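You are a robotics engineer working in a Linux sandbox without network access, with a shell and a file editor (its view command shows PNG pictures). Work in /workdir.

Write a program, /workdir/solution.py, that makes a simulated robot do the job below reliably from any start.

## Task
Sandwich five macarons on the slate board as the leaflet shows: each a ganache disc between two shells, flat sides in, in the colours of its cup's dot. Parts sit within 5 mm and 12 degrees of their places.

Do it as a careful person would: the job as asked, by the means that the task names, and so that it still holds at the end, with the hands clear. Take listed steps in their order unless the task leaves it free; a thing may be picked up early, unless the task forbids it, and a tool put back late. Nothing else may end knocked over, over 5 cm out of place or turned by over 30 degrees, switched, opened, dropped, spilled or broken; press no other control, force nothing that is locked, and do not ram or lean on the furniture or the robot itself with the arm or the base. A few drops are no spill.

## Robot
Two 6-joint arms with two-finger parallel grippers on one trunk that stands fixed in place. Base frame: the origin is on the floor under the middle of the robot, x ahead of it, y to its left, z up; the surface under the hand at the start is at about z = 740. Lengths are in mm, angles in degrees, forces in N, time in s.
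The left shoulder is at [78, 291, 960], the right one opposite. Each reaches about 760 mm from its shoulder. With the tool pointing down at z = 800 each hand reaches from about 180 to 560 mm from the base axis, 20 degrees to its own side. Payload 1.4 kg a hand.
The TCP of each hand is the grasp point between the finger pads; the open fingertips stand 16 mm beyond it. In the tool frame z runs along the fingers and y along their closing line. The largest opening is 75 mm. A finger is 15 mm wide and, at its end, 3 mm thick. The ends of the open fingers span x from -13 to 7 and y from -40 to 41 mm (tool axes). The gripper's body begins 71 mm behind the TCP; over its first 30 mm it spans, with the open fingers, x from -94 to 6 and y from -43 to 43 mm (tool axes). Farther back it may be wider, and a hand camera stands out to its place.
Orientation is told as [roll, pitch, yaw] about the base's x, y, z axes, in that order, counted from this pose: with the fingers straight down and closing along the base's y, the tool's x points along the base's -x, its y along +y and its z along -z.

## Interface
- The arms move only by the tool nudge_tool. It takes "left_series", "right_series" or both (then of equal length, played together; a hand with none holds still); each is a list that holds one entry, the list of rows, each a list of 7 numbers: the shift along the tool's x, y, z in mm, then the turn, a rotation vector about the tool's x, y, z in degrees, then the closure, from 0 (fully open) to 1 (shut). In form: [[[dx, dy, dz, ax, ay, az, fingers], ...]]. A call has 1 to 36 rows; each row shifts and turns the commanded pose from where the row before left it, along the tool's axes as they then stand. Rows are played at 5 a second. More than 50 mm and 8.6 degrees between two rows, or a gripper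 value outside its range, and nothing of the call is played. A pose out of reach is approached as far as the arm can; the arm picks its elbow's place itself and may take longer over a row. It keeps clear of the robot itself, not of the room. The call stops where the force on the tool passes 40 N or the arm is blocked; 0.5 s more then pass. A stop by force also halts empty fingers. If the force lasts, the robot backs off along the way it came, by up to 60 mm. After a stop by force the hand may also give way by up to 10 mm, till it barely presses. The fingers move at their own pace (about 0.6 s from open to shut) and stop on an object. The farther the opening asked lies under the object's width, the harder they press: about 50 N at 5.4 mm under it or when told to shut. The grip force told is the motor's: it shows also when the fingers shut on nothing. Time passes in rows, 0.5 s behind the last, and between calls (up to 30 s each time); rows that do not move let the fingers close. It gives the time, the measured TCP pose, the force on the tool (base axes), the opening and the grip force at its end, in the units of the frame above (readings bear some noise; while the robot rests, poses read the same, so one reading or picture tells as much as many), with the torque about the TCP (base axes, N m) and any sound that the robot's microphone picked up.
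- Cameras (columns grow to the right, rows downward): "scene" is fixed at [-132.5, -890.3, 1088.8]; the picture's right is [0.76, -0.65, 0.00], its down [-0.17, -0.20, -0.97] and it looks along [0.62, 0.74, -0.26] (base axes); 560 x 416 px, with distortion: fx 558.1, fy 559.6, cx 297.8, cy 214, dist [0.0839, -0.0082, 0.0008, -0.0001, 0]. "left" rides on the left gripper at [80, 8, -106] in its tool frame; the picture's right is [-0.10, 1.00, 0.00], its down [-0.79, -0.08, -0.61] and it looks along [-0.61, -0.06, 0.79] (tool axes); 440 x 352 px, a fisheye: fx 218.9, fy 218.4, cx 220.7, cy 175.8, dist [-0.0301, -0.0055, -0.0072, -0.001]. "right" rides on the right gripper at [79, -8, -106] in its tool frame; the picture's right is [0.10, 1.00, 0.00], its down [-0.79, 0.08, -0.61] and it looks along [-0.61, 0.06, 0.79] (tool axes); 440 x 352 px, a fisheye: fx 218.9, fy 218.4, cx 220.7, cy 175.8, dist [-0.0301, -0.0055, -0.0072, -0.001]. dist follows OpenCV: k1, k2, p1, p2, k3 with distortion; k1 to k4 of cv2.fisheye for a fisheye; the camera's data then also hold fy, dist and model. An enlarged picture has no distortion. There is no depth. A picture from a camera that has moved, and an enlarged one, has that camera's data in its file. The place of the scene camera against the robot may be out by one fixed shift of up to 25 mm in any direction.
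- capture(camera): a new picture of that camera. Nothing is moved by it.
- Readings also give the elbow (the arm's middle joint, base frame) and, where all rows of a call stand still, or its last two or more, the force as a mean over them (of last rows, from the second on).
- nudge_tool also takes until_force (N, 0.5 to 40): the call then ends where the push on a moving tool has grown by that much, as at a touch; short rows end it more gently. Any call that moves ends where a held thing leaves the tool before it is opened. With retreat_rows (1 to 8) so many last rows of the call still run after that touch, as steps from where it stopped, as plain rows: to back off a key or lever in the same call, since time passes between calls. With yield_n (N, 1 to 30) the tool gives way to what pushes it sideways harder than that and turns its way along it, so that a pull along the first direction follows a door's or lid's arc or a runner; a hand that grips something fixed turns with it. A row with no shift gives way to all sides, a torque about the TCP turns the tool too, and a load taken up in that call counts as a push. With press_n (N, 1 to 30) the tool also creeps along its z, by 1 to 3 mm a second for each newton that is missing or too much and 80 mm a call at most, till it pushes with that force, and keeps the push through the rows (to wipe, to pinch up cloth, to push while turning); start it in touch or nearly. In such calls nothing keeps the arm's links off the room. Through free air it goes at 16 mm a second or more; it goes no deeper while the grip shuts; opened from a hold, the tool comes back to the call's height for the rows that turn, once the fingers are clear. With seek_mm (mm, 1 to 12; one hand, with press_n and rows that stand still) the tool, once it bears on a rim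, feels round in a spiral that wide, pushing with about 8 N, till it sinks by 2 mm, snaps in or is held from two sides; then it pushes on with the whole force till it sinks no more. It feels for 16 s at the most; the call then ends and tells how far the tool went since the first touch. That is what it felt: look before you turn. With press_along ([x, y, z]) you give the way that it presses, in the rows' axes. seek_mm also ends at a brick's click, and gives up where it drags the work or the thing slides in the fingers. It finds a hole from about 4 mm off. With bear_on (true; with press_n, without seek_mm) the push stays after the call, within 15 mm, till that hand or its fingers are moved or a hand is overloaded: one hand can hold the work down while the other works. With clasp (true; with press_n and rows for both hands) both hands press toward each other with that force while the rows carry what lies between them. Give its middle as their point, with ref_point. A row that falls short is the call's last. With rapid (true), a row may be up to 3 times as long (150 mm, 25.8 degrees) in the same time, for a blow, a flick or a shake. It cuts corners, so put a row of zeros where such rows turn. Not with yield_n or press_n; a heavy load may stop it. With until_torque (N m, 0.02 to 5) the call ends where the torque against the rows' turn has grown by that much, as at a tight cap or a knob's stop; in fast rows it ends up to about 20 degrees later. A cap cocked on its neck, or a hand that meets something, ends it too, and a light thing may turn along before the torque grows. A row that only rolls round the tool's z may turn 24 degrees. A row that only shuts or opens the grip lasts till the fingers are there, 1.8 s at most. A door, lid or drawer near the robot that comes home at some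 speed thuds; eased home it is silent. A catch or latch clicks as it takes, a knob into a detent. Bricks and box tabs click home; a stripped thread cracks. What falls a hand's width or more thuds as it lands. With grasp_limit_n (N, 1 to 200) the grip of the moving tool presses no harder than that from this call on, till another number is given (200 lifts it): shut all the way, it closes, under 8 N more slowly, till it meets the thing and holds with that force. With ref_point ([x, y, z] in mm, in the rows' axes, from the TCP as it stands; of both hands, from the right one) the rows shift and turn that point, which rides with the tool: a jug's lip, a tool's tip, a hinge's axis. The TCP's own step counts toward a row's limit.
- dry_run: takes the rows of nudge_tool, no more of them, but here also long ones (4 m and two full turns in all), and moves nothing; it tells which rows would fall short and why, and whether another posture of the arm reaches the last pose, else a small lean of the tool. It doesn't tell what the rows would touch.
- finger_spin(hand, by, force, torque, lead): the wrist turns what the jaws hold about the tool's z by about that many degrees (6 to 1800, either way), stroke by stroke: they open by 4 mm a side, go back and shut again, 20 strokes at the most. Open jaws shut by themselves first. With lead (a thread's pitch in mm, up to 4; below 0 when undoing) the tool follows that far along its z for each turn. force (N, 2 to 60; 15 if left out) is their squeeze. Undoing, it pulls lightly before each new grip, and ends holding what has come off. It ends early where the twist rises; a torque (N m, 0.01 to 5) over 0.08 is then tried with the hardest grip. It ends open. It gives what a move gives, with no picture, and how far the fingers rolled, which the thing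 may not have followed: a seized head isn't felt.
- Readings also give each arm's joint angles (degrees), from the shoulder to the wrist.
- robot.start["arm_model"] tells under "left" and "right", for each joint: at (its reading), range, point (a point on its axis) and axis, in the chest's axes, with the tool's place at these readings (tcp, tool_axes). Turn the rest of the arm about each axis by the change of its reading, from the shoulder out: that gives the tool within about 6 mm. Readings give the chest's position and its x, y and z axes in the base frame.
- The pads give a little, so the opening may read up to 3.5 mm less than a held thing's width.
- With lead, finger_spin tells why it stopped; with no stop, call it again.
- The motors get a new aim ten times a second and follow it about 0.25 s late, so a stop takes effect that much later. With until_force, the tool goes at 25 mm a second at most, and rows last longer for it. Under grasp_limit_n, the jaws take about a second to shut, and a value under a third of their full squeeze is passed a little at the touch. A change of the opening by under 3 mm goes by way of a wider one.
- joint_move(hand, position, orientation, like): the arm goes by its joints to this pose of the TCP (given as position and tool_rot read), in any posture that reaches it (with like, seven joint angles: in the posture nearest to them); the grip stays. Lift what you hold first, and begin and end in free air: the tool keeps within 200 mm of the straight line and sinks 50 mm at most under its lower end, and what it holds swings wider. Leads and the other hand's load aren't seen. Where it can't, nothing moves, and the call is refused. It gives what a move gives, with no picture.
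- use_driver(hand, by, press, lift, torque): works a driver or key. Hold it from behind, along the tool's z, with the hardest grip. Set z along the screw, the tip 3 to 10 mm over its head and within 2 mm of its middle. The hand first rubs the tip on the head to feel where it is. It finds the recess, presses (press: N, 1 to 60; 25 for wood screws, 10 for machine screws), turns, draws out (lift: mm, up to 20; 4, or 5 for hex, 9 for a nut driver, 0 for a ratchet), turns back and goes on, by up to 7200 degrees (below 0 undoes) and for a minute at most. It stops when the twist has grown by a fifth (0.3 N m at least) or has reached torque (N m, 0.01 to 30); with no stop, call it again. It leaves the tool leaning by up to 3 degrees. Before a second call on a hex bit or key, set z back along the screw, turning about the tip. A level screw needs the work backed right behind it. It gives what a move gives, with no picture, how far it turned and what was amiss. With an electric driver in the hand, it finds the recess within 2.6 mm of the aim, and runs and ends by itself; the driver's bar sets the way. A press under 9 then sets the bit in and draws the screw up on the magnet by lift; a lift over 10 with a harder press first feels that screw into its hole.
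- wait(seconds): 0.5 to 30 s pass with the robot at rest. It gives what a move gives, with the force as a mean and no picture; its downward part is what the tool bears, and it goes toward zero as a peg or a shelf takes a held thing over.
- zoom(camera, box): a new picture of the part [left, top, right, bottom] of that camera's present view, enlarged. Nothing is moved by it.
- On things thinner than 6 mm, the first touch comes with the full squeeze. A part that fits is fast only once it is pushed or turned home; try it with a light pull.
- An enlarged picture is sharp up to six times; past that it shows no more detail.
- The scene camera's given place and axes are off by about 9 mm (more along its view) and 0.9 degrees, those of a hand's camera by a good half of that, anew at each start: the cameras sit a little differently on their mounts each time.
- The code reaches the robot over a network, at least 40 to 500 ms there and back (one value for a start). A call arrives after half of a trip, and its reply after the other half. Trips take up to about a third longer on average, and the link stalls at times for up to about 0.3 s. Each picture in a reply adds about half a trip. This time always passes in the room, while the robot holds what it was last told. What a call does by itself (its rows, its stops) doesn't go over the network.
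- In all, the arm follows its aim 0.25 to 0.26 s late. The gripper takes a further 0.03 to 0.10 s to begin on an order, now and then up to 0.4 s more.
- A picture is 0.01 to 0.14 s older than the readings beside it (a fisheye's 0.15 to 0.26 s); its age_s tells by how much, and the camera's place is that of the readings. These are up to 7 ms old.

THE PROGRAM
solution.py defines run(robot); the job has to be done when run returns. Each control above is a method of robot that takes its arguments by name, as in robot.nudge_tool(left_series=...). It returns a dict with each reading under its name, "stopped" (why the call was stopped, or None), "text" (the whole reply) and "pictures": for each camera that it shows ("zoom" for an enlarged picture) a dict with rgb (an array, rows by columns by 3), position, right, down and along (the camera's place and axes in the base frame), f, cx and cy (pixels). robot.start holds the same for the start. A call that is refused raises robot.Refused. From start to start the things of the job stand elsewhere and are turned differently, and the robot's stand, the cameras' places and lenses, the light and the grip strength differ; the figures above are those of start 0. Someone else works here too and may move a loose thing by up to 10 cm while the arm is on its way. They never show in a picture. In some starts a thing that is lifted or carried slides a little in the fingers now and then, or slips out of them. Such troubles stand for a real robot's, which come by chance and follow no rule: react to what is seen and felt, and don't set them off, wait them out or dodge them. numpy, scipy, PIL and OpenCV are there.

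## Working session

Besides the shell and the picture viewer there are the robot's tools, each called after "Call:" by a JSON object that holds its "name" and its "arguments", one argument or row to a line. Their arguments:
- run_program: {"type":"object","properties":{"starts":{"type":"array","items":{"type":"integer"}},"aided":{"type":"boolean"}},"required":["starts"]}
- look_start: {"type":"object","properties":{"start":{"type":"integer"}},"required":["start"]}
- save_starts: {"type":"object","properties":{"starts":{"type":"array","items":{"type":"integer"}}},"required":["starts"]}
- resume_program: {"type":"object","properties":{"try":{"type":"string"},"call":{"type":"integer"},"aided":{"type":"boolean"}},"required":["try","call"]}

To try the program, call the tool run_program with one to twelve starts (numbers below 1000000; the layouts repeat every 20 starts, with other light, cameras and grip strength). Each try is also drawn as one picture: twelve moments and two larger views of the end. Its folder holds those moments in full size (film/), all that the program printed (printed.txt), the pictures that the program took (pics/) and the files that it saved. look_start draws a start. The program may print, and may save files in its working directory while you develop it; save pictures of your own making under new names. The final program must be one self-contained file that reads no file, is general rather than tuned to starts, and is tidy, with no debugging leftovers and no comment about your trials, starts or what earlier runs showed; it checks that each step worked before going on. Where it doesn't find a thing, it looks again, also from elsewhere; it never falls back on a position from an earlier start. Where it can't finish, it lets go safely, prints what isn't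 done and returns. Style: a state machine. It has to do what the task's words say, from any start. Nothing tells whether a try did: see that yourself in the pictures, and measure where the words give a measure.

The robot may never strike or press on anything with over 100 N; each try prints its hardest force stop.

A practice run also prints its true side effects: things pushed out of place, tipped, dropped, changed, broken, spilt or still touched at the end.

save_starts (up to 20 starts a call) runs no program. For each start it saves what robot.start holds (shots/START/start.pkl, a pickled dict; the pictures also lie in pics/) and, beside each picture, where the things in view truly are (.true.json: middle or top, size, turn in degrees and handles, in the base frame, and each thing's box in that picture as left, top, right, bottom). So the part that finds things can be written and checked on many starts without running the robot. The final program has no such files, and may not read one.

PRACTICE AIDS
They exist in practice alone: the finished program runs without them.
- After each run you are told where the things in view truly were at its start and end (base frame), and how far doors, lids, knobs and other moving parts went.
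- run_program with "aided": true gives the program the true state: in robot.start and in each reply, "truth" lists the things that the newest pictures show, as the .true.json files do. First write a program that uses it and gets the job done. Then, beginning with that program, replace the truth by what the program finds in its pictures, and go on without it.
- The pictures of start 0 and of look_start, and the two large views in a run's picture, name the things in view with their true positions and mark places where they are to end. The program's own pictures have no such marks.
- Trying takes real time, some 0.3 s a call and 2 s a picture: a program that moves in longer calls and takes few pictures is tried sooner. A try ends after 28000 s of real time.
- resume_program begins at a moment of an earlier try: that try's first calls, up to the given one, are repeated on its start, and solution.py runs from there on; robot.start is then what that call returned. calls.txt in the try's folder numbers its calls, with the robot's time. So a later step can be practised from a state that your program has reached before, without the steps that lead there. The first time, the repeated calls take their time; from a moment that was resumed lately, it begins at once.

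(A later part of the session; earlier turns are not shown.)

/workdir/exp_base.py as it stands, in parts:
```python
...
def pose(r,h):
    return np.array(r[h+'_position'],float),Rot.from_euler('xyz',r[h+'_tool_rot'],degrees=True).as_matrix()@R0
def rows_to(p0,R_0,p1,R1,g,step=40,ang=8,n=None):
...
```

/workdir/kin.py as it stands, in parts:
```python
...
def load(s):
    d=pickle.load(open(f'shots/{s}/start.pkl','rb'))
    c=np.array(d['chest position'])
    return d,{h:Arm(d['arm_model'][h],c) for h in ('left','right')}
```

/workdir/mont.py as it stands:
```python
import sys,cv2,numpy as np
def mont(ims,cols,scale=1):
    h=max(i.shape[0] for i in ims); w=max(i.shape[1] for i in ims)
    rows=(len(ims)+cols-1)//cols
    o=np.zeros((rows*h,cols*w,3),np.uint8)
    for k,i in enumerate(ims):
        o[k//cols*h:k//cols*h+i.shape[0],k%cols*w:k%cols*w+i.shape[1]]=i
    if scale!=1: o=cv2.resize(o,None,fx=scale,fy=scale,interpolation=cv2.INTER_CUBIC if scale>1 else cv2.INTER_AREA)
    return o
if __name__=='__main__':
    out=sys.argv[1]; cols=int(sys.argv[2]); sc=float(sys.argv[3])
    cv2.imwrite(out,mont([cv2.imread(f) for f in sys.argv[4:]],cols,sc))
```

Call:
{"name": "run_program", "arguments": {
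  "starts": [1,4],
  "aided": true
}}

```text
start 1: the program ran to its end; ended at 81 s after 98 calls; force stops 0; side effects: none; picture: runs/004_start1/film.png
truly, at the start (base frame, mm): slate board middle [413.0, -183.0, 749.0], turned -91.0 degrees; green shell middle [479.0, 107.0, 749.0], turned 86.0 degrees; chocolate ganache disc middle [409.0, -584.0, 748.0], turned 179.0 degrees; green shell middle [484.0, 174.0, 749.0], turned -94.0 degrees; yellow shell middle [279.0, 121.0, 749.0], turned 86.0 degrees; mango ganache disc middle [362.0, -506.0, 748.0], turned -97.0 degrees; yellow shell middle [283.0, 189.0, 749.0], turned -94.0 degrees; purple shell middle [412.0, 111.0, 749.0], turned 86.0 degrees; vanilla ganache disc middle [353.0, -571.0, 748.0], turned -97.0 degrees; purple shell middle [417.0, 179.0, 749.0], turned -94.0 degrees; brown shell middle [546.0, 102.0, 749.0], turned 86.0 degrees; caramel ganache disc middle [494.0, -523.0, 748.0], turned -97.0 degrees; brown shell middle [551.0, 170.0, 749.0], turned -94.0 degrees; blue shell middle [345.0, 116.0, 749.0], turned 86.0 degrees; raspberry ganache disc middle [428.0, -514.0, 748.0], turned -97.0 degrees; blue shell middle [350.0, 184.0, 749.0], turned -94.0 degrees
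truly, at the end (base frame, mm): slate board middle [413.0, -183.0, 749.0], turned -91.0 degrees; green shell middle [479.0, 107.0, 749.0], turned 86.0 degrees; chocolate ganache disc middle [409.0, -584.0, 748.0], turned 179.0 degrees; green shell middle [484.0, 174.0, 749.0], turned -94.0 degrees; yellow shell middle [279.0, 121.0, 749.0], turned 86.0 degrees; mango ganache disc middle [362.0, -506.0, 748.0], turned -97.0 degrees; yellow shell middle [283.0, 189.0, 749.0], turned -94.0 degrees; purple shell middle [412.0, 111.0, 749.0], turned 86.0 degrees; vanilla ganache disc middle [353.0, -571.0, 748.0], turned -97.0 degrees; purple shell middle [417.0, 179.0, 749.0], turned -94.0 degrees; brown shell middle [546.0, 102.0, 749.0], turned 86.0 degrees; caramel ganache disc middle [494.0, -523.0, 748.0], turned -97.0 degrees; brown shell middle [551.0, 170.0, 749.0], turned -94.0 degrees; blue shell middle [345.0, 116.0, 749.0], turned 86.0 degrees; raspberry ganache disc middle [428.0, -514.0, 748.0], turned -97.0 degrees; blue shell middle [350.0, 184.0, 749.0], turned -94.0 degrees
w 75.0 0.1 t 29.0 None []
left cmd [441.5 143.6 790. ] err [-2.3  0.6 -2.7] rot [ 0.3  0.7 -0.4] F [1.6, -0.9, 0.2] w 75.0 0.0 t 31.3 None []
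left cmd [400. 200. 900.] err [10.8 -2.3  1.8] rot [-0.4 -2.9 -0.7] F [-1.7, 0.6, 0.4] w 75.0 0.0 t 34.4 None []
right cmd [ 385.5 -545.   900. ] err [-0.2 -1.5  0.5] rot [-0.7 -0.1 -0.4] F [-2.9, 2.3, -1.0] w 75.0 0.1 t 36.7 None []
right cmd [ 385.5 -545.   850. ] err [-1.  -0.8  2.4] rot [-0.5  0.3 -0.3] F [-0.3, -0.5, 0.7] w 75.0 0.1 t 38.8 None []
right cmd [ 405.5 -515.   800. ] err [-1.2 -1.9  3. ] rot [-0.3  0.2  0.3] F [0.4, 0.6, 0.2] w 75.0 0.1 t 41.0 None []
right cmd [ 405.5 -515.   800. ] err [-3.2  0.4 -0.7] rot [ 0.1  0.8 -0.5] F [0.0, 0.0, -0.8] w 75.0 0.0 t 43.7 None []
right cmd [ 405.5 -515.   800. ] err [ 0.4 -1.2  1.5] rot [-0.6 -0.4  0.4] F [-0.7, 1.0, -0.2] w 75.0 0.0 t 47.3 None []
right cmd [ 415.5 -525.   800. ] err [-2.2  0.4 -2.3] rot [ 0.1  0.7 -0.7] F [1.7, -1.1, -0.1] w 75.0 0.2 t 50.0 None []
right cmd [ 465.5 -525.   800. ] err [ 1.4 -1.7  2.1] rot [-0.8 -0.5  0.3] F [-1.7, 0.9, 1.0] w 75.0 0.1 t 52.2 None []
right cmd [ 355.5 -445.   900. ] err [ 7.1  0.7 -2.8] rot [-0.1 -1.4  0.6] F [1.6, -1.4, 0.9] w 75.0 0.1 t 54.4 None []
right cmd [ 353. -183.  900.] err [0.7 0.  1.4] rot [ 0.4 -0.4  0.4] F [-1.4, -0.6, -1.3] w 75.0 0.1 t 57.0 None []
right cmd [ 383. -183.  850.] err [-2.8 -1.6  2.2] rot [-0.1  0.4 -0.4] F [-2.0, -0.5, -0.4] w 75.0 0.1 t 59.2 None []
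right cmd [ 403. -293.  810.] err [-2.4 -2.1  3.7] rot [-0.4  0.2 -0.6] F [-0.6, -0.7, 0.6] w 75.0 0.1 t 61.5 None []
right cmd [ 403. -233.  810.] err [0.5 0.7 1.2] rot [ 0.3 -0.2  0.5] F [-0.8, -0.7, 0.4] w 75.0 0.1 t 63.8 None []
right cmd [ 403. -183.  810.] err [-0.7  1.3  1.6] rot [ 0.4 -0.4  0.4] F [-2.1, -0.3, 0.4] w 75.0 0.1 t 66.0 None []
right cmd [ 403. -133.  810.] err [0.1 1.9 1. ] rot [ 0.4 -0.4  0.4] F [-2.1, -0.6, 0.6] w 75.0 0.2 t 68.2 None []
right cmd [403. -73. 810.] err [-1.7 -0.5  1.1] rot [ 0.4 -0.3  0.4] F [-2.4, -2.0, 0.8] w 75.0 0.1 t 70.3 None []
right cmd [403. -73. 810.] err [-1.1 -2.3  0.3] rot [-0.3  0.1 -0.7] F [0.2, 0.0, -0.1] w 75.0 0.1 t 73.1 None []
right cmd [403. -73. 810.] err [-2.4 -2.9 -2.1] rot [-0.6  0.4 -0.5] F [2.5, 0.8, -0.8] w 75.0 0.0 t 75.5 None []
right cmd [ 403. -183.  810.] err [-1.1 -2.5 -2.5] rot [-0.3  0.1 -0.7] F [-1.0, -0.2, -0.2] w 75.0 0.1 t 78.0 None []
right cmd [ 403. -183.  810.] err [-0.1  0.   0.6] rot [ 0.5 -0.3  0.5] F [-2.5, -0.6, -0.2] w 75.0 0.0 t 80.8 None []

start 4: the program ran to its end; ended at 88 s after 98 calls; force stops 0; side effects: none; picture: runs/004_start4/film.png
truly, at the start (base frame, mm): slate board middle [378.0, -137.0, 749.0], turned -83.0 degrees; green shell middle [494.0, 131.0, 749.0], turned 90.0 degrees; chocolate ganache disc middle [405.0, -545.0, 748.0], turned -82.0 degrees; green shell middle [492.0, 216.0, 749.0], turned 25.0 degrees; yellow shell middle [293.0, 132.0, 749.0], turned 90.0 degrees; mango ganache disc middle [329.0, -489.0, 748.0], turned -82.0 degrees; yellow shell middle [293.0, 200.0, 749.0], turned -90.0 degrees; purple shell middle [427.0, 132.0, 749.0], turned 90.0 degrees; vanilla ganache disc middle [338.0, -554.0, 748.0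], turned -82.0 degrees; purple shell middle [427.0, 200.0, 749.0], turned -90.0 degrees; brown shell middle [561.0, 131.0, 749.0], turned 90.0 degrees; caramel ganache disc middle [462.0, -470.0, 748.0], turned -82.0 degrees; brown shell middle [561.0, 199.0, 749.0], turned -90.0 degrees; blue shell middle [360.0, 132.0, 749.0], turned 90.0 degrees; raspberry ganache disc middle [395.0, -480.0, 748.0], turned -82.0 degrees; blue shell middle [360.0, 200.0, 749.0], turned -90.0 degrees
truly, at the end (base frame, mm): slate board middle [378.0, -137.0, 749.0], turned -83.0 degrees; green shell middle [494.0, 131.0, 749.0], turned 90.0 degrees; chocolate ganache disc middle [405.0, -545.0, 748.0], turned -82.0 degrees; green shell middle [492.0, 216.0, 749.0], turned 25.0 degrees; yellow shell middle [293.0, 132.0, 749.0], turned 90.0 degrees; mango ganache disc middle [329.0, -489.0, 748.0], turned -82.0 degrees; yellow shell middle [293.0, 200.0, 749.0], turned -90.0 degrees; purple shell middle [427.0, 132.0, 749.0], turned 90.0 degrees; vanilla ganache disc middle [338.0, -554.0, 748.0], turned -82.0 degrees; purple shell middle [427.0, 200.0, 749.0], turned -90.0 degrees; brown shell middle [561.0, 131.0, 749.0], turned 90.0 degrees; caramel ganache disc middle [473.0, -498.0, 748.0], turned -85.0 degrees; brown shell middle [561.0, 199.0, 749.0], turned -90.0 degrees; blue shell middle [360.0, 132.0, 749.0], turned 90.0 degrees; raspberry ganache disc middle [395.0, -480.0, 748.0], turned -82.0 degrees; blue shell middle [360.0, 200.0, 749.0], turned -90.0 degrees
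0.6  0.9] F [-2.7, 0.1, 1.1] w 75.0 0.0 t 31.7 None []
left cmd [453.8 165.4 790. ] err [-2.6  1.2 -3. ] rot [ 0.4  0.8 -0.4] F [1.3, 0.1, -0.9] w 75.0 0.1 t 34.3 None []
left cmd [400. 200. 900.] err [ 8.5 -2.7  0.2] rot [-1.  -2.6 -1.1] F [-1.3, -0.3, -0.4] w 75.0 0.0 t 37.9 None []
right cmd [ 367. -517.  900.] err [-0.8  0.9  0.5] rot [-0.2  0.2 -0.7] F [-2.2, 1.7, -0.9] w 75.0 0.1 t 40.0 None []
right cmd [ 367. -517.  850.] err [ 0.8 -1.1  1.9] rot [-0.3  0.1 -0.6] F [0.3, 0.4, 0.1] w 75.0 0.2 t 42.4 None []
right cmd [ 387. -487.  800.] err [-1.  -3.3  1.2] rot [-0.2 -0.   0.5] F [-0.3, 0.7, 0.6] w 75.0 0.0 t 44.8 None []
right cmd [ 387. -487.  800.] err [-1.8  0.2 -1.9] rot [ 0.   0.4 -0.6] F [2.1, -1.6, -1.2] w 75.0 0.1 t 47.7 None []
right cmd [ 387. -487.  800.] err [ 1.8 -1.7  0.7] rot [-0.5 -0.5  0.6] F [-2.8, 0.5, 1.1] w 75.0 0.0 t 51.5 None []
right cmd [ 397. -497.  800.] err [-2.3  1.2 -2. ] rot [ 0.3  0.8 -0.5] F [1.6, -1.5, -1.0] w 75.0 0.1 t 54.4 None []
right cmd [ 447. -497.  800.] err [-0.5 -2.2  2.1] rot [-0.6 -0.6  0.3] F [-0.6, 0.0, -0.4] w 75.0 0.1 t 56.8 None []
right cmd [ 337. -417.  900.] err [ 4.5 -1.2 -0.8] rot [-0.1 -1.6  0.9] F [0.9, 0.0, 0.0] w 75.0 0.0 t 59.2 None []
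right cmd [ 318. -137.  900.] err [ 1.1  2.  -0.4] rot [ 0.5 -0.4  0.7] F [-1.2, -1.2, -0.4] w 75.0 0.0 t 62.1 None []
right cmd [ 348. -137.  850.] err [-3.  -0.1  0.7] rot [-0.1  0.1 -0.4] F [-2.0, 0.4, 0.5] w 75.0 0.1 t 64.4 None []
right cmd [ 368. -247.  810.] err [-1.   0.8  0.5] rot [-0.3 -0.1 -0.6] F [-0.1, 0.5, 1.2] w 75.0 0.0 t 67.0 None []
right cmd [ 368. -187.  810.] err [0.4 1.  0.3] rot [ 0.5 -0.6  0.7] F [-1.1, -0.7, 0.9] w 75.0 0.1 t 69.3 None []
right cmd [ 368. -137.  810.] err [1.7 0.9 0. ] rot [ 0.5 -0.6  0.7] F [-1.9, -1.2, 0.0] w 75.0 0.2 t 71.7 None []
right cmd [368. -87. 810.] err [ 1.2  0.2 -0.7] rot [ 0.5 -0.2  0.7] F [-1.2, -2.0, 0.2] w 75.0 0.1 t 74.0 None []
right cmd [368. -27. 810.] err [ 0.   2.3 -0.9] rot [ 0.5 -0.2  0.7] F [-1.7, -1.6, 0.1] w 75.0 0.1 t 76.4 None []
right cmd [368. -27. 810.] err [ 0.1 -1.9  0. ] rot [-0.5 -0.2 -1. ] F [-0.3, -0.6, 0.7] w 75.0 0.1 t 79.3 None []
right cmd [368. -27. 810.] err [-2.  -0.9 -2.7] rot [-0.2  0.7 -0.3] F [2.2, 0.8, -1.5] w 75.0 0.0 t 81.9 None []
right cmd [ 368. -137.  810.] err [ 0.6 -0.3 -0.4] rot [ 0.  -0.5 -0.7] F [0.7, -0.1, -1.2] w 75.0 0.0 t 84.6 None []
right cmd [ 368. -137.  810.] err [0.6 0.9 1.2] rot [ 0.6 -0.4  0.4] F [-1.8, -0.7, -0.4] w 75.0 0.2 t 87.4 None []
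```

```bash
cd /workdir; python3 - <<'E'
import pickle,cv2
from mont import mont
L=pickle.load(open('runs/004_start1/log.pkl','rb'))
Z=[e[3]['pictures']['zoom']['rgb'][...,::-1] for e in L if e[0]=='zoom']
print(len(Z))
cv2.imwrite('v/a.png',mont([Z[i] for i in (1,2,10,11,13,14,15,18,21,24,27,30)],4))
E
```

```text
34
```

View /workdir/v/a.png

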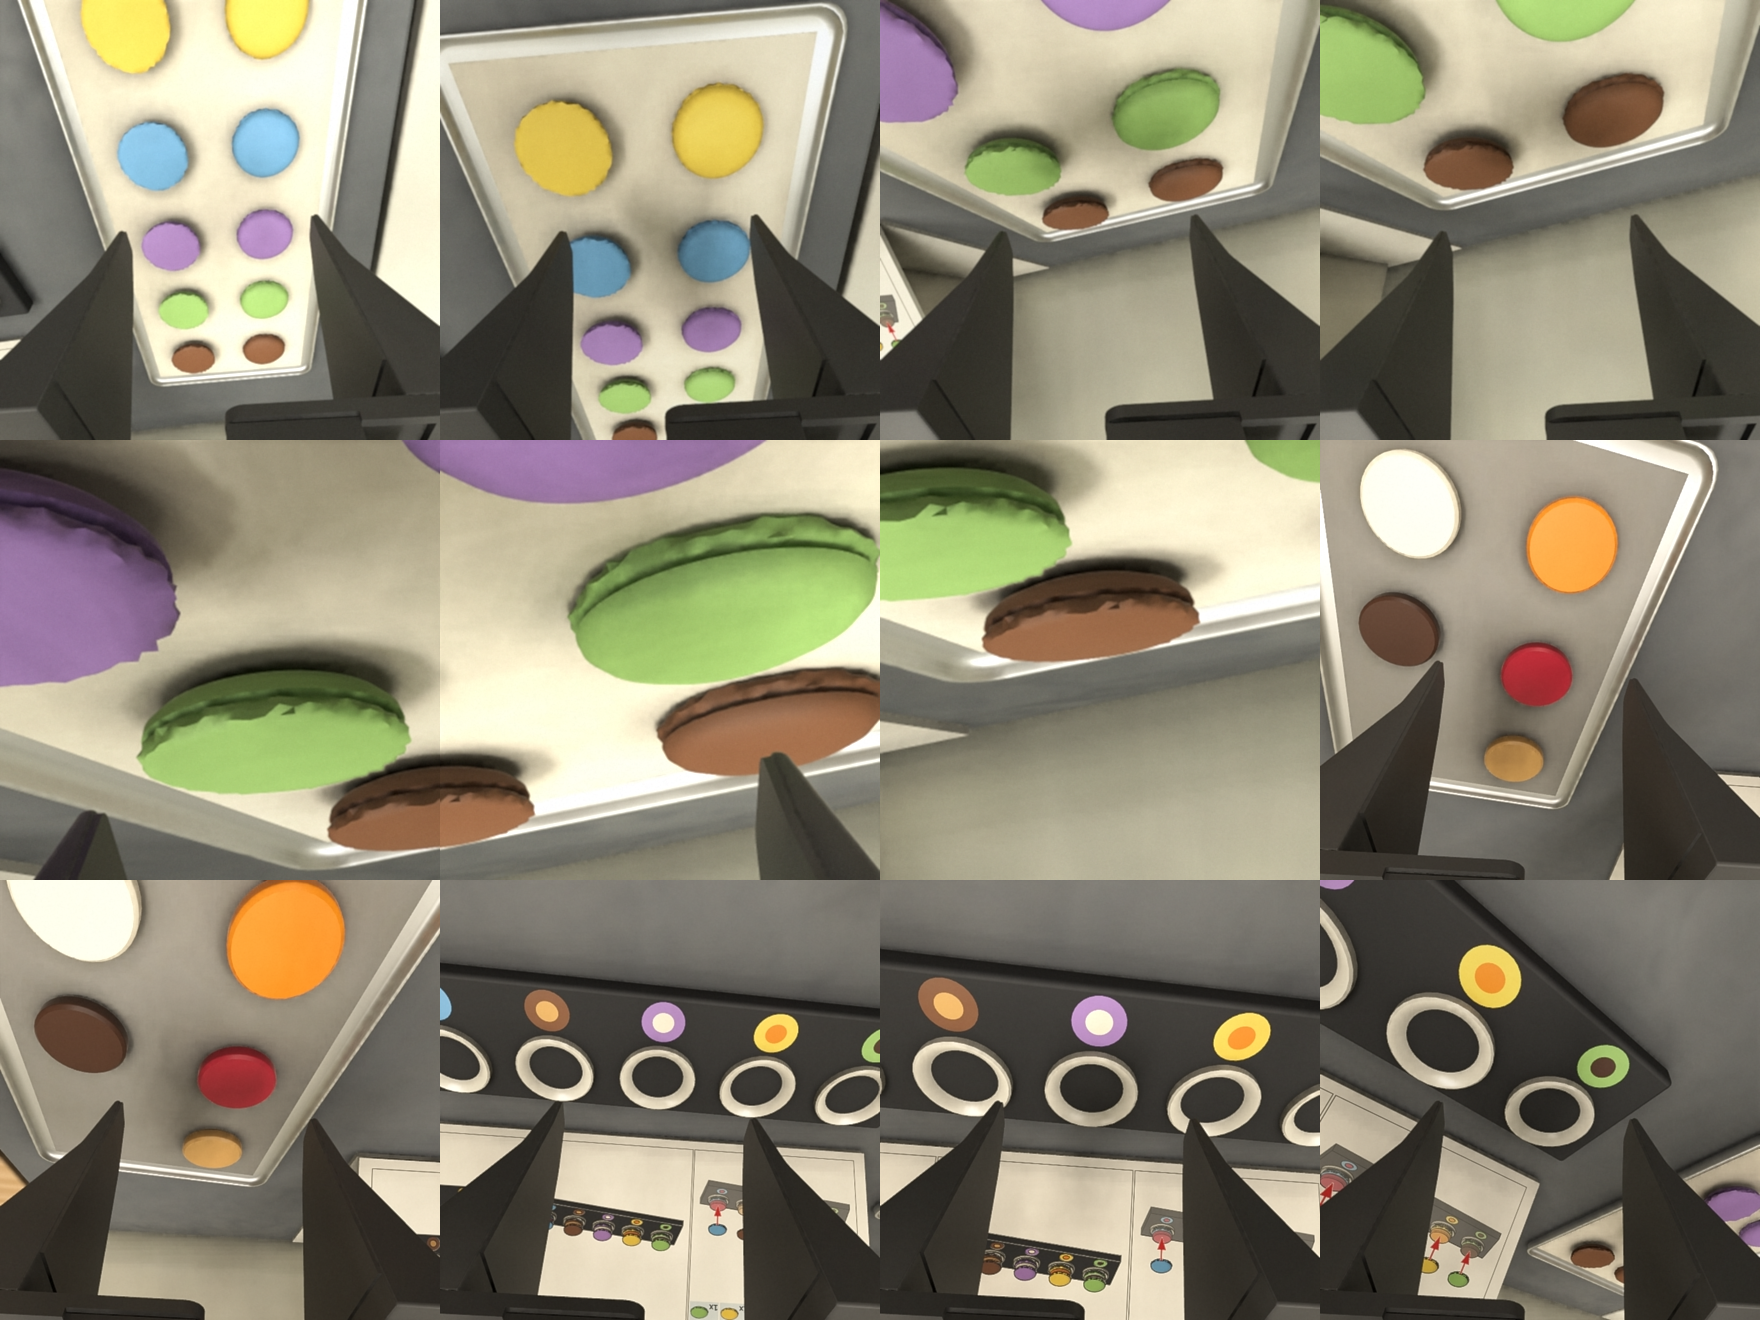

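```bash
cd /workdir; cat > vis.py <<'E'
import numpy as np,cv2
from scipy.spatial.transform import Rotation as Rot
from scipy.ndimage import map_coordinates
class Pic:
    def __init__(s,d):
        s.rgb=d['rgb'].astype(np.float32); s.f=np.array([d['f'],d.get('fy',d['f'])]); s.c=np.array([d['cx'],d['cy']])
        s.k=d['dist'] if d.get('model')=='fisheye' else None
        U,_,V=np.linalg.svd(np.array([d['right'],d['down'],d['along']]).T); s.R=U@V; s.p=np.array(d['position'],float)
    def pix(s,X):
        X=np.asarray(X,float)
        if s.k is None: return X[...,:2]/np.maximum(X[...,2:],1e-3)*s.f+s.c
        r=np.maximum(np.linalg.norm(X[...,:2],axis=-1,keepdims=True),1e-9); t=np.arctan2(r,X[...,2:]); t2=np.minimum(t*t,1.7)
        k=s.k
        return X[...,:2]/r*t*(1+t2*(k[0]+t2*(k[1]+t2*(k[2]+t2*k[3]))))*s.f+s.c
    def ray(s,u):
        m=(np.asarray(u,float)-s.c)/s.f
        if s.k is None:
            d=np.concatenate([m,np.ones(m.shape[:-1]+(1,))],-1); return d/np.linalg.norm(d,axis=-1,keepdims=True)
        r=np.maximum(np.linalg.norm(m,axis=-1,keepdims=True),1e-9); t=r.copy(); k=s.k
        for _ in range(8):
            t2=np.minimum(t*t,1.7); t=r/(1+t2*(k[0]+t2*(k[1]+t2*(k[2]+t2*k[3]))))
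        return np.concatenate([m/r*np.sin(t),np.cos(t)],-1)
    def sample(s,u):
        u=np.asarray(u,np.float32)
        return cv2.remap(s.rgb,u[...,0],u[...,1],cv2.INTER_LINEAR,borderValue=(0,0,0))
A=np.linspace(0,2*np.pi,72,endpoint=False)
def lathe(prof): return np.array([[r*np.cos(a),r*np.sin(a),z] for z,r in prof for a in A])
SHELL=[(-5,19.8),(-3,20.2),(-0.5,20),(1.5,18.5),(3,15.5),(4.3,10),(5,3)]
UP=lathe(SHELL); DOWN=UP*[1,1,-1]; GAN=lathe([(-4,18.2),(-3.2,19),(3.2,19),(4,18.2)])
def outline(pic,X,n=48):
    """X: cloud in camera frame -> indices of outline pts, px, normals"""
    u=pic.pix(X); h=cv2.convexHull(u.astype(np.float32),returnPoints=False)[:,0]
    P=u[h]; seg=np.roll(P,-1,0)-P; ln=np.linalg.norm(seg,axis=1); cum=np.r_[0,np.cumsum(ln)]
    t=np.linspace(0,cum[-1],n,endpoint=False); i=np.minimum(np.searchsorted(cum,t,'right')-1,len(h)-1); w=((t-cum[i])/np.maximum(ln[i],1e-9))[:,None]
    j=(i+1)%len(h); q=P[i]*(1-w)+P[j]*w
    tg=np.roll(q,-1,0)-np.roll(q,1,0); nr=np.c_[tg[:,1],-tg[:,0]]; nr/=np.linalg.norm(nr,axis=1,keepdims=True)+1e-9
    nr*=np.sign(np.sum(nr*(q-q.mean(0))))
    return h[i],h[j],w,q,nr
def chroma(c): return (c+4)/(c+4).sum(-1,keepdims=True)
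def edges(pic,q,nr,reach,fg=None,light=False):
    t=np.arange(-reach-2,reach+2.01,0.5); U=q[:,None]+nr[:,None]*t[None,:,None]; C=pic.sample(U)
    H,W=pic.rgb.shape[:2]; ok=((U>1)&(U<[W-2,H-2])).all((1,2))
    if fg is None:
        c=q.mean(0); fg=np.median(pic.sample((c+(q-c)*0.75)[None])[0],0)
    if light: D=np.clip((1-C.sum(-1)/fg.sum())/0.3,0,1)
    else:
        s=np.linalg.norm(chroma(fg)-1/3); D=np.clip(np.linalg.norm(chroma(C)-chroma(fg),axis=-1)/max(0.06,0.8*s),0,1)
    cs=np.cumsum(D-0.55,1); k=np.argmin(cs,1)
    G=np.linalg.norm(C[:,2:]-C[:,:-2],axis=-1); G=np.pad(G,((0,0),(1,1)))
    idx=np.arange(len(t))[None]; g=np.argmax(G*(np.abs(idx-k[:,None]-0.5)<=3),1); g=np.clip(g,2,len(t)-3); r=np.arange(len(q))
    Wt=np.maximum(G-0.5*G[r,g][:,None],0)*(np.abs(idx-g[:,None])<=3)
    off=(Wt*t).sum(1)/np.maximum(Wt.sum(1),1e-6)
    ok&=(k>2)&(k<len(t)-4)&(G[r,g]>8)
    out=C[r,np.minimum(g+5,len(t)-1)]
    return off,ok,out
E
cat > cal1.py <<'E'
import pickle,sys
from vis import *
from scipy.optimize import least_squares
from mont import mont
from exp_base import pose
def Rz(a): return Rot.from_euler('z',a,degrees=True).as_matrix()
BG=dict(sp=66.,cy=11.,dy=-26.,zd=752.,rd=12.)
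def models(T,bg=BG):
    M=[]
    for t in T:
        c=np.array(t['centre'])
        if 'shell' in t['name']: M.append((t['name'],(DOWN if t['tilt']>90 else UP)+c,False))
        elif 'disc' in t['name']: M.append((t['name'],GAN+c,'vanilla' in t['name']))
        else:
            for i in range(5):
                p=np.array([(i-2)*bg['sp'],bg['dy'],0]); p=Rz(t['yaw'])@p+[c[0],c[1],bg['zd']]
                M.append(('dot%d'%i,lathe([(0,bg['rd'])])+p,False))
    return M
def draw(pic,M,R,p,sc=1):
    im=cv2.resize(pic.rgb[...,::-1].astype(np.uint8),None,fx=sc,fy=sc,interpolation=cv2.INTER_CUBIC)
    for n,X,_ in M:
        Xc=(X-p)@R
        if Xc[:,2].min()<20: continue
        q=outline(pic,Xc)[3]
        for u in q:
            if np.abs(u).max()<2000: cv2.circle(im,tuple(((u+0.5)*sc-0.5).round().astype(int).tolist()),1,(0,0,255),-1)
    return im
if __name__=='__main__':
    ims=[]
    for run in ('004_start1','004_start4'):
        L=[e for e in pickle.load(open(f'runs/{run}/log.pkl','rb')) if e[0]=='pic']
        for i in (0,2,13,20):
            e=L[i]; pic=Pic(e[3]['pictures'][e[1]]); ims.append(draw(pic,models(e[3]['truth']),pic.R,pic.p))
    cv2.imwrite('v/a.png',mont(ims,4))
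E
python3 cal1.py
```

```text
(no output)
```

View /workdir/v/a.png

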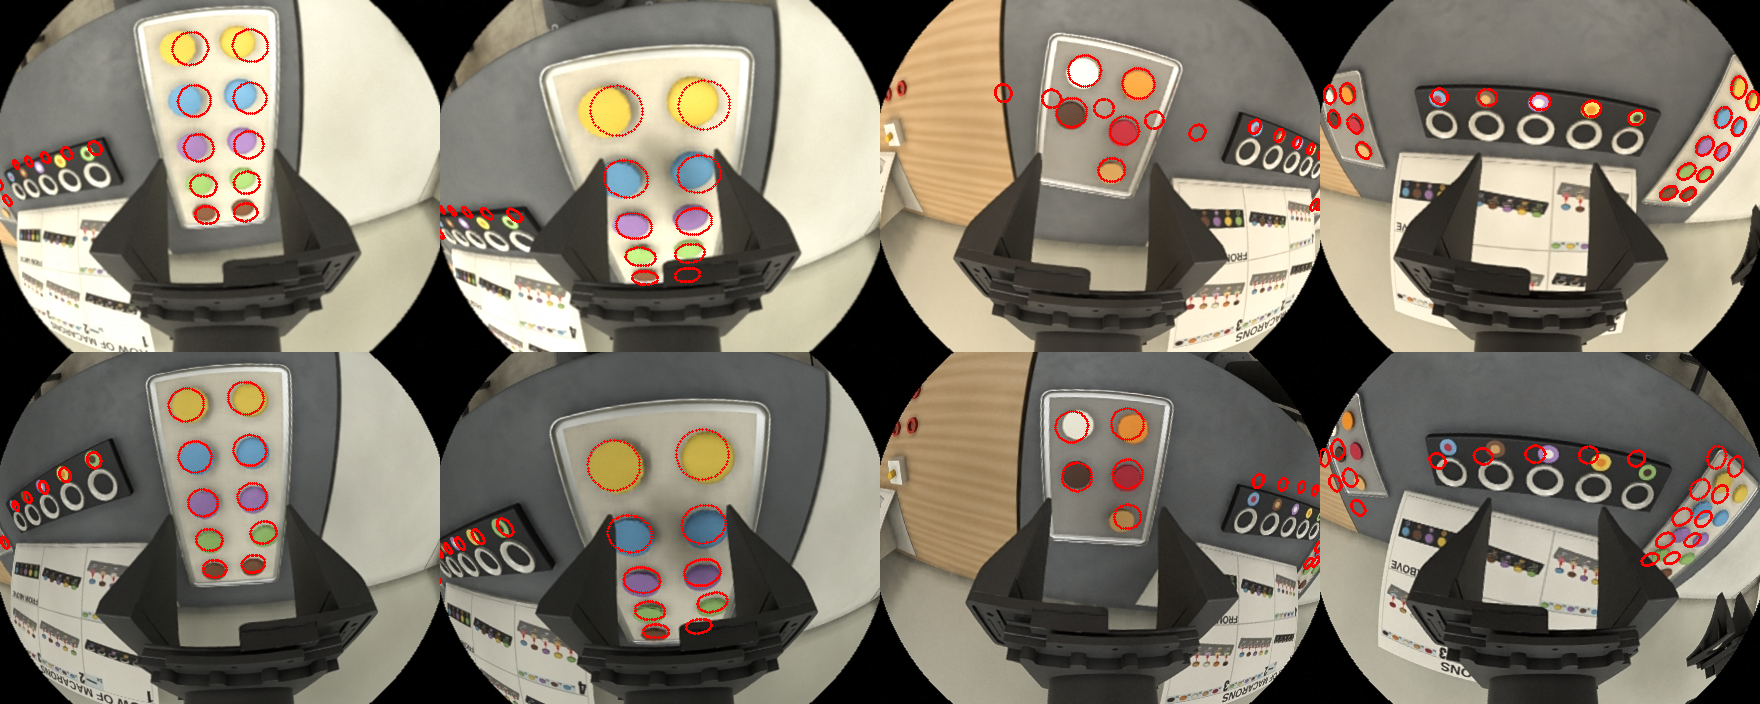

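```bash
cd /workdir; python3 - <<'E'
import pickle,json,cv2,numpy as np,collections
for run in ('004_start1','004_start4'):
    L=pickle.load(open(f'runs/{run}/log.pkl','rb'))
    S={}
    for e in L:
        for t in e[-1].get('truth',[]): S[t['name']]=t
    print([ (t) for n,t in S.items() if 'shell' not in n and 'disc' not in n or 'tray' in n])
C=collections.defaultdict(list)
for s in range(20):
    for h in ('left','right'):
        im=cv2.imread(f'shots/{s}/pics/000_{h}.png')[...,::-1]
        for t in json.load(open(f'shots/{s}/pics/000_{h}.true.json'))['things']:
            l,tp,r,b=t['box']
            if 'board' in t['name'] or min(r-l,b-tp)<14: continue
            x,y=(l+r)//2,(tp+b)//2
            c=np.median(im[y-2:y+3,x-2:x+3].reshape(-1,3),0)
            C[t['name']].append(c)
for n,c in C.items():
    c=np.array(c); hsv=cv2.cvtColor(c[None].astype(np.float32)/255,cv2.COLOR_RGB2HSV)[0]
    print(n,len(c),np.median(c,0),'H',np.percentile(hsv[:,0],[0,5,50,95,100]).round(),'S',np.percentile(hsv[:,1],[0,5,50,95,100]).round(2),'V',np.percentile(hsv[:,2],[0,5,50,95,100]).round(2))
E
python3 mont.py v/b.png 4 1 shots/{6,7,8,9,10,11,12,13,14,15,16,17,18,19}/pics/000_right.png shots/{13,15}/pics/000_left.png
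```

```text
[{'name': 'slate board', 'centre': [413.0, -183.0, 749.0], 'size': [336.0, 86.0, 19.0], 'yaw': -91.0, 'tilt': 0, 'foot_top_z': [740.0, 759.0]}, {'name': 'ganache tray', 'centre': [424.0, -547.0, 744.0], 'size': [160.0, 225.0, 9.0], 'yaw': -97.0, 'tilt': 0, 'foot_top_z': [740.0, 749.0]}, {'name': 'shell tray', 'centre': [415.0, 145.0, 744.0], 'size': [165.0, 360.0, 9.0], 'yaw': -94.0, 'tilt': 0, 'foot_top_z': [740.0, 749.0]}]
[{'name': 'slate board', 'centre': [378.0, -137.0, 749.0], 'size': [336.0, 86.0, 19.0], 'yaw': -83.0, 'tilt': 0, 'foot_top_z': [740.0, 759.0]}]Traceback (most recent call last):
  File "<stdin>", line 13, in <module>
KeyError: 'box'
```

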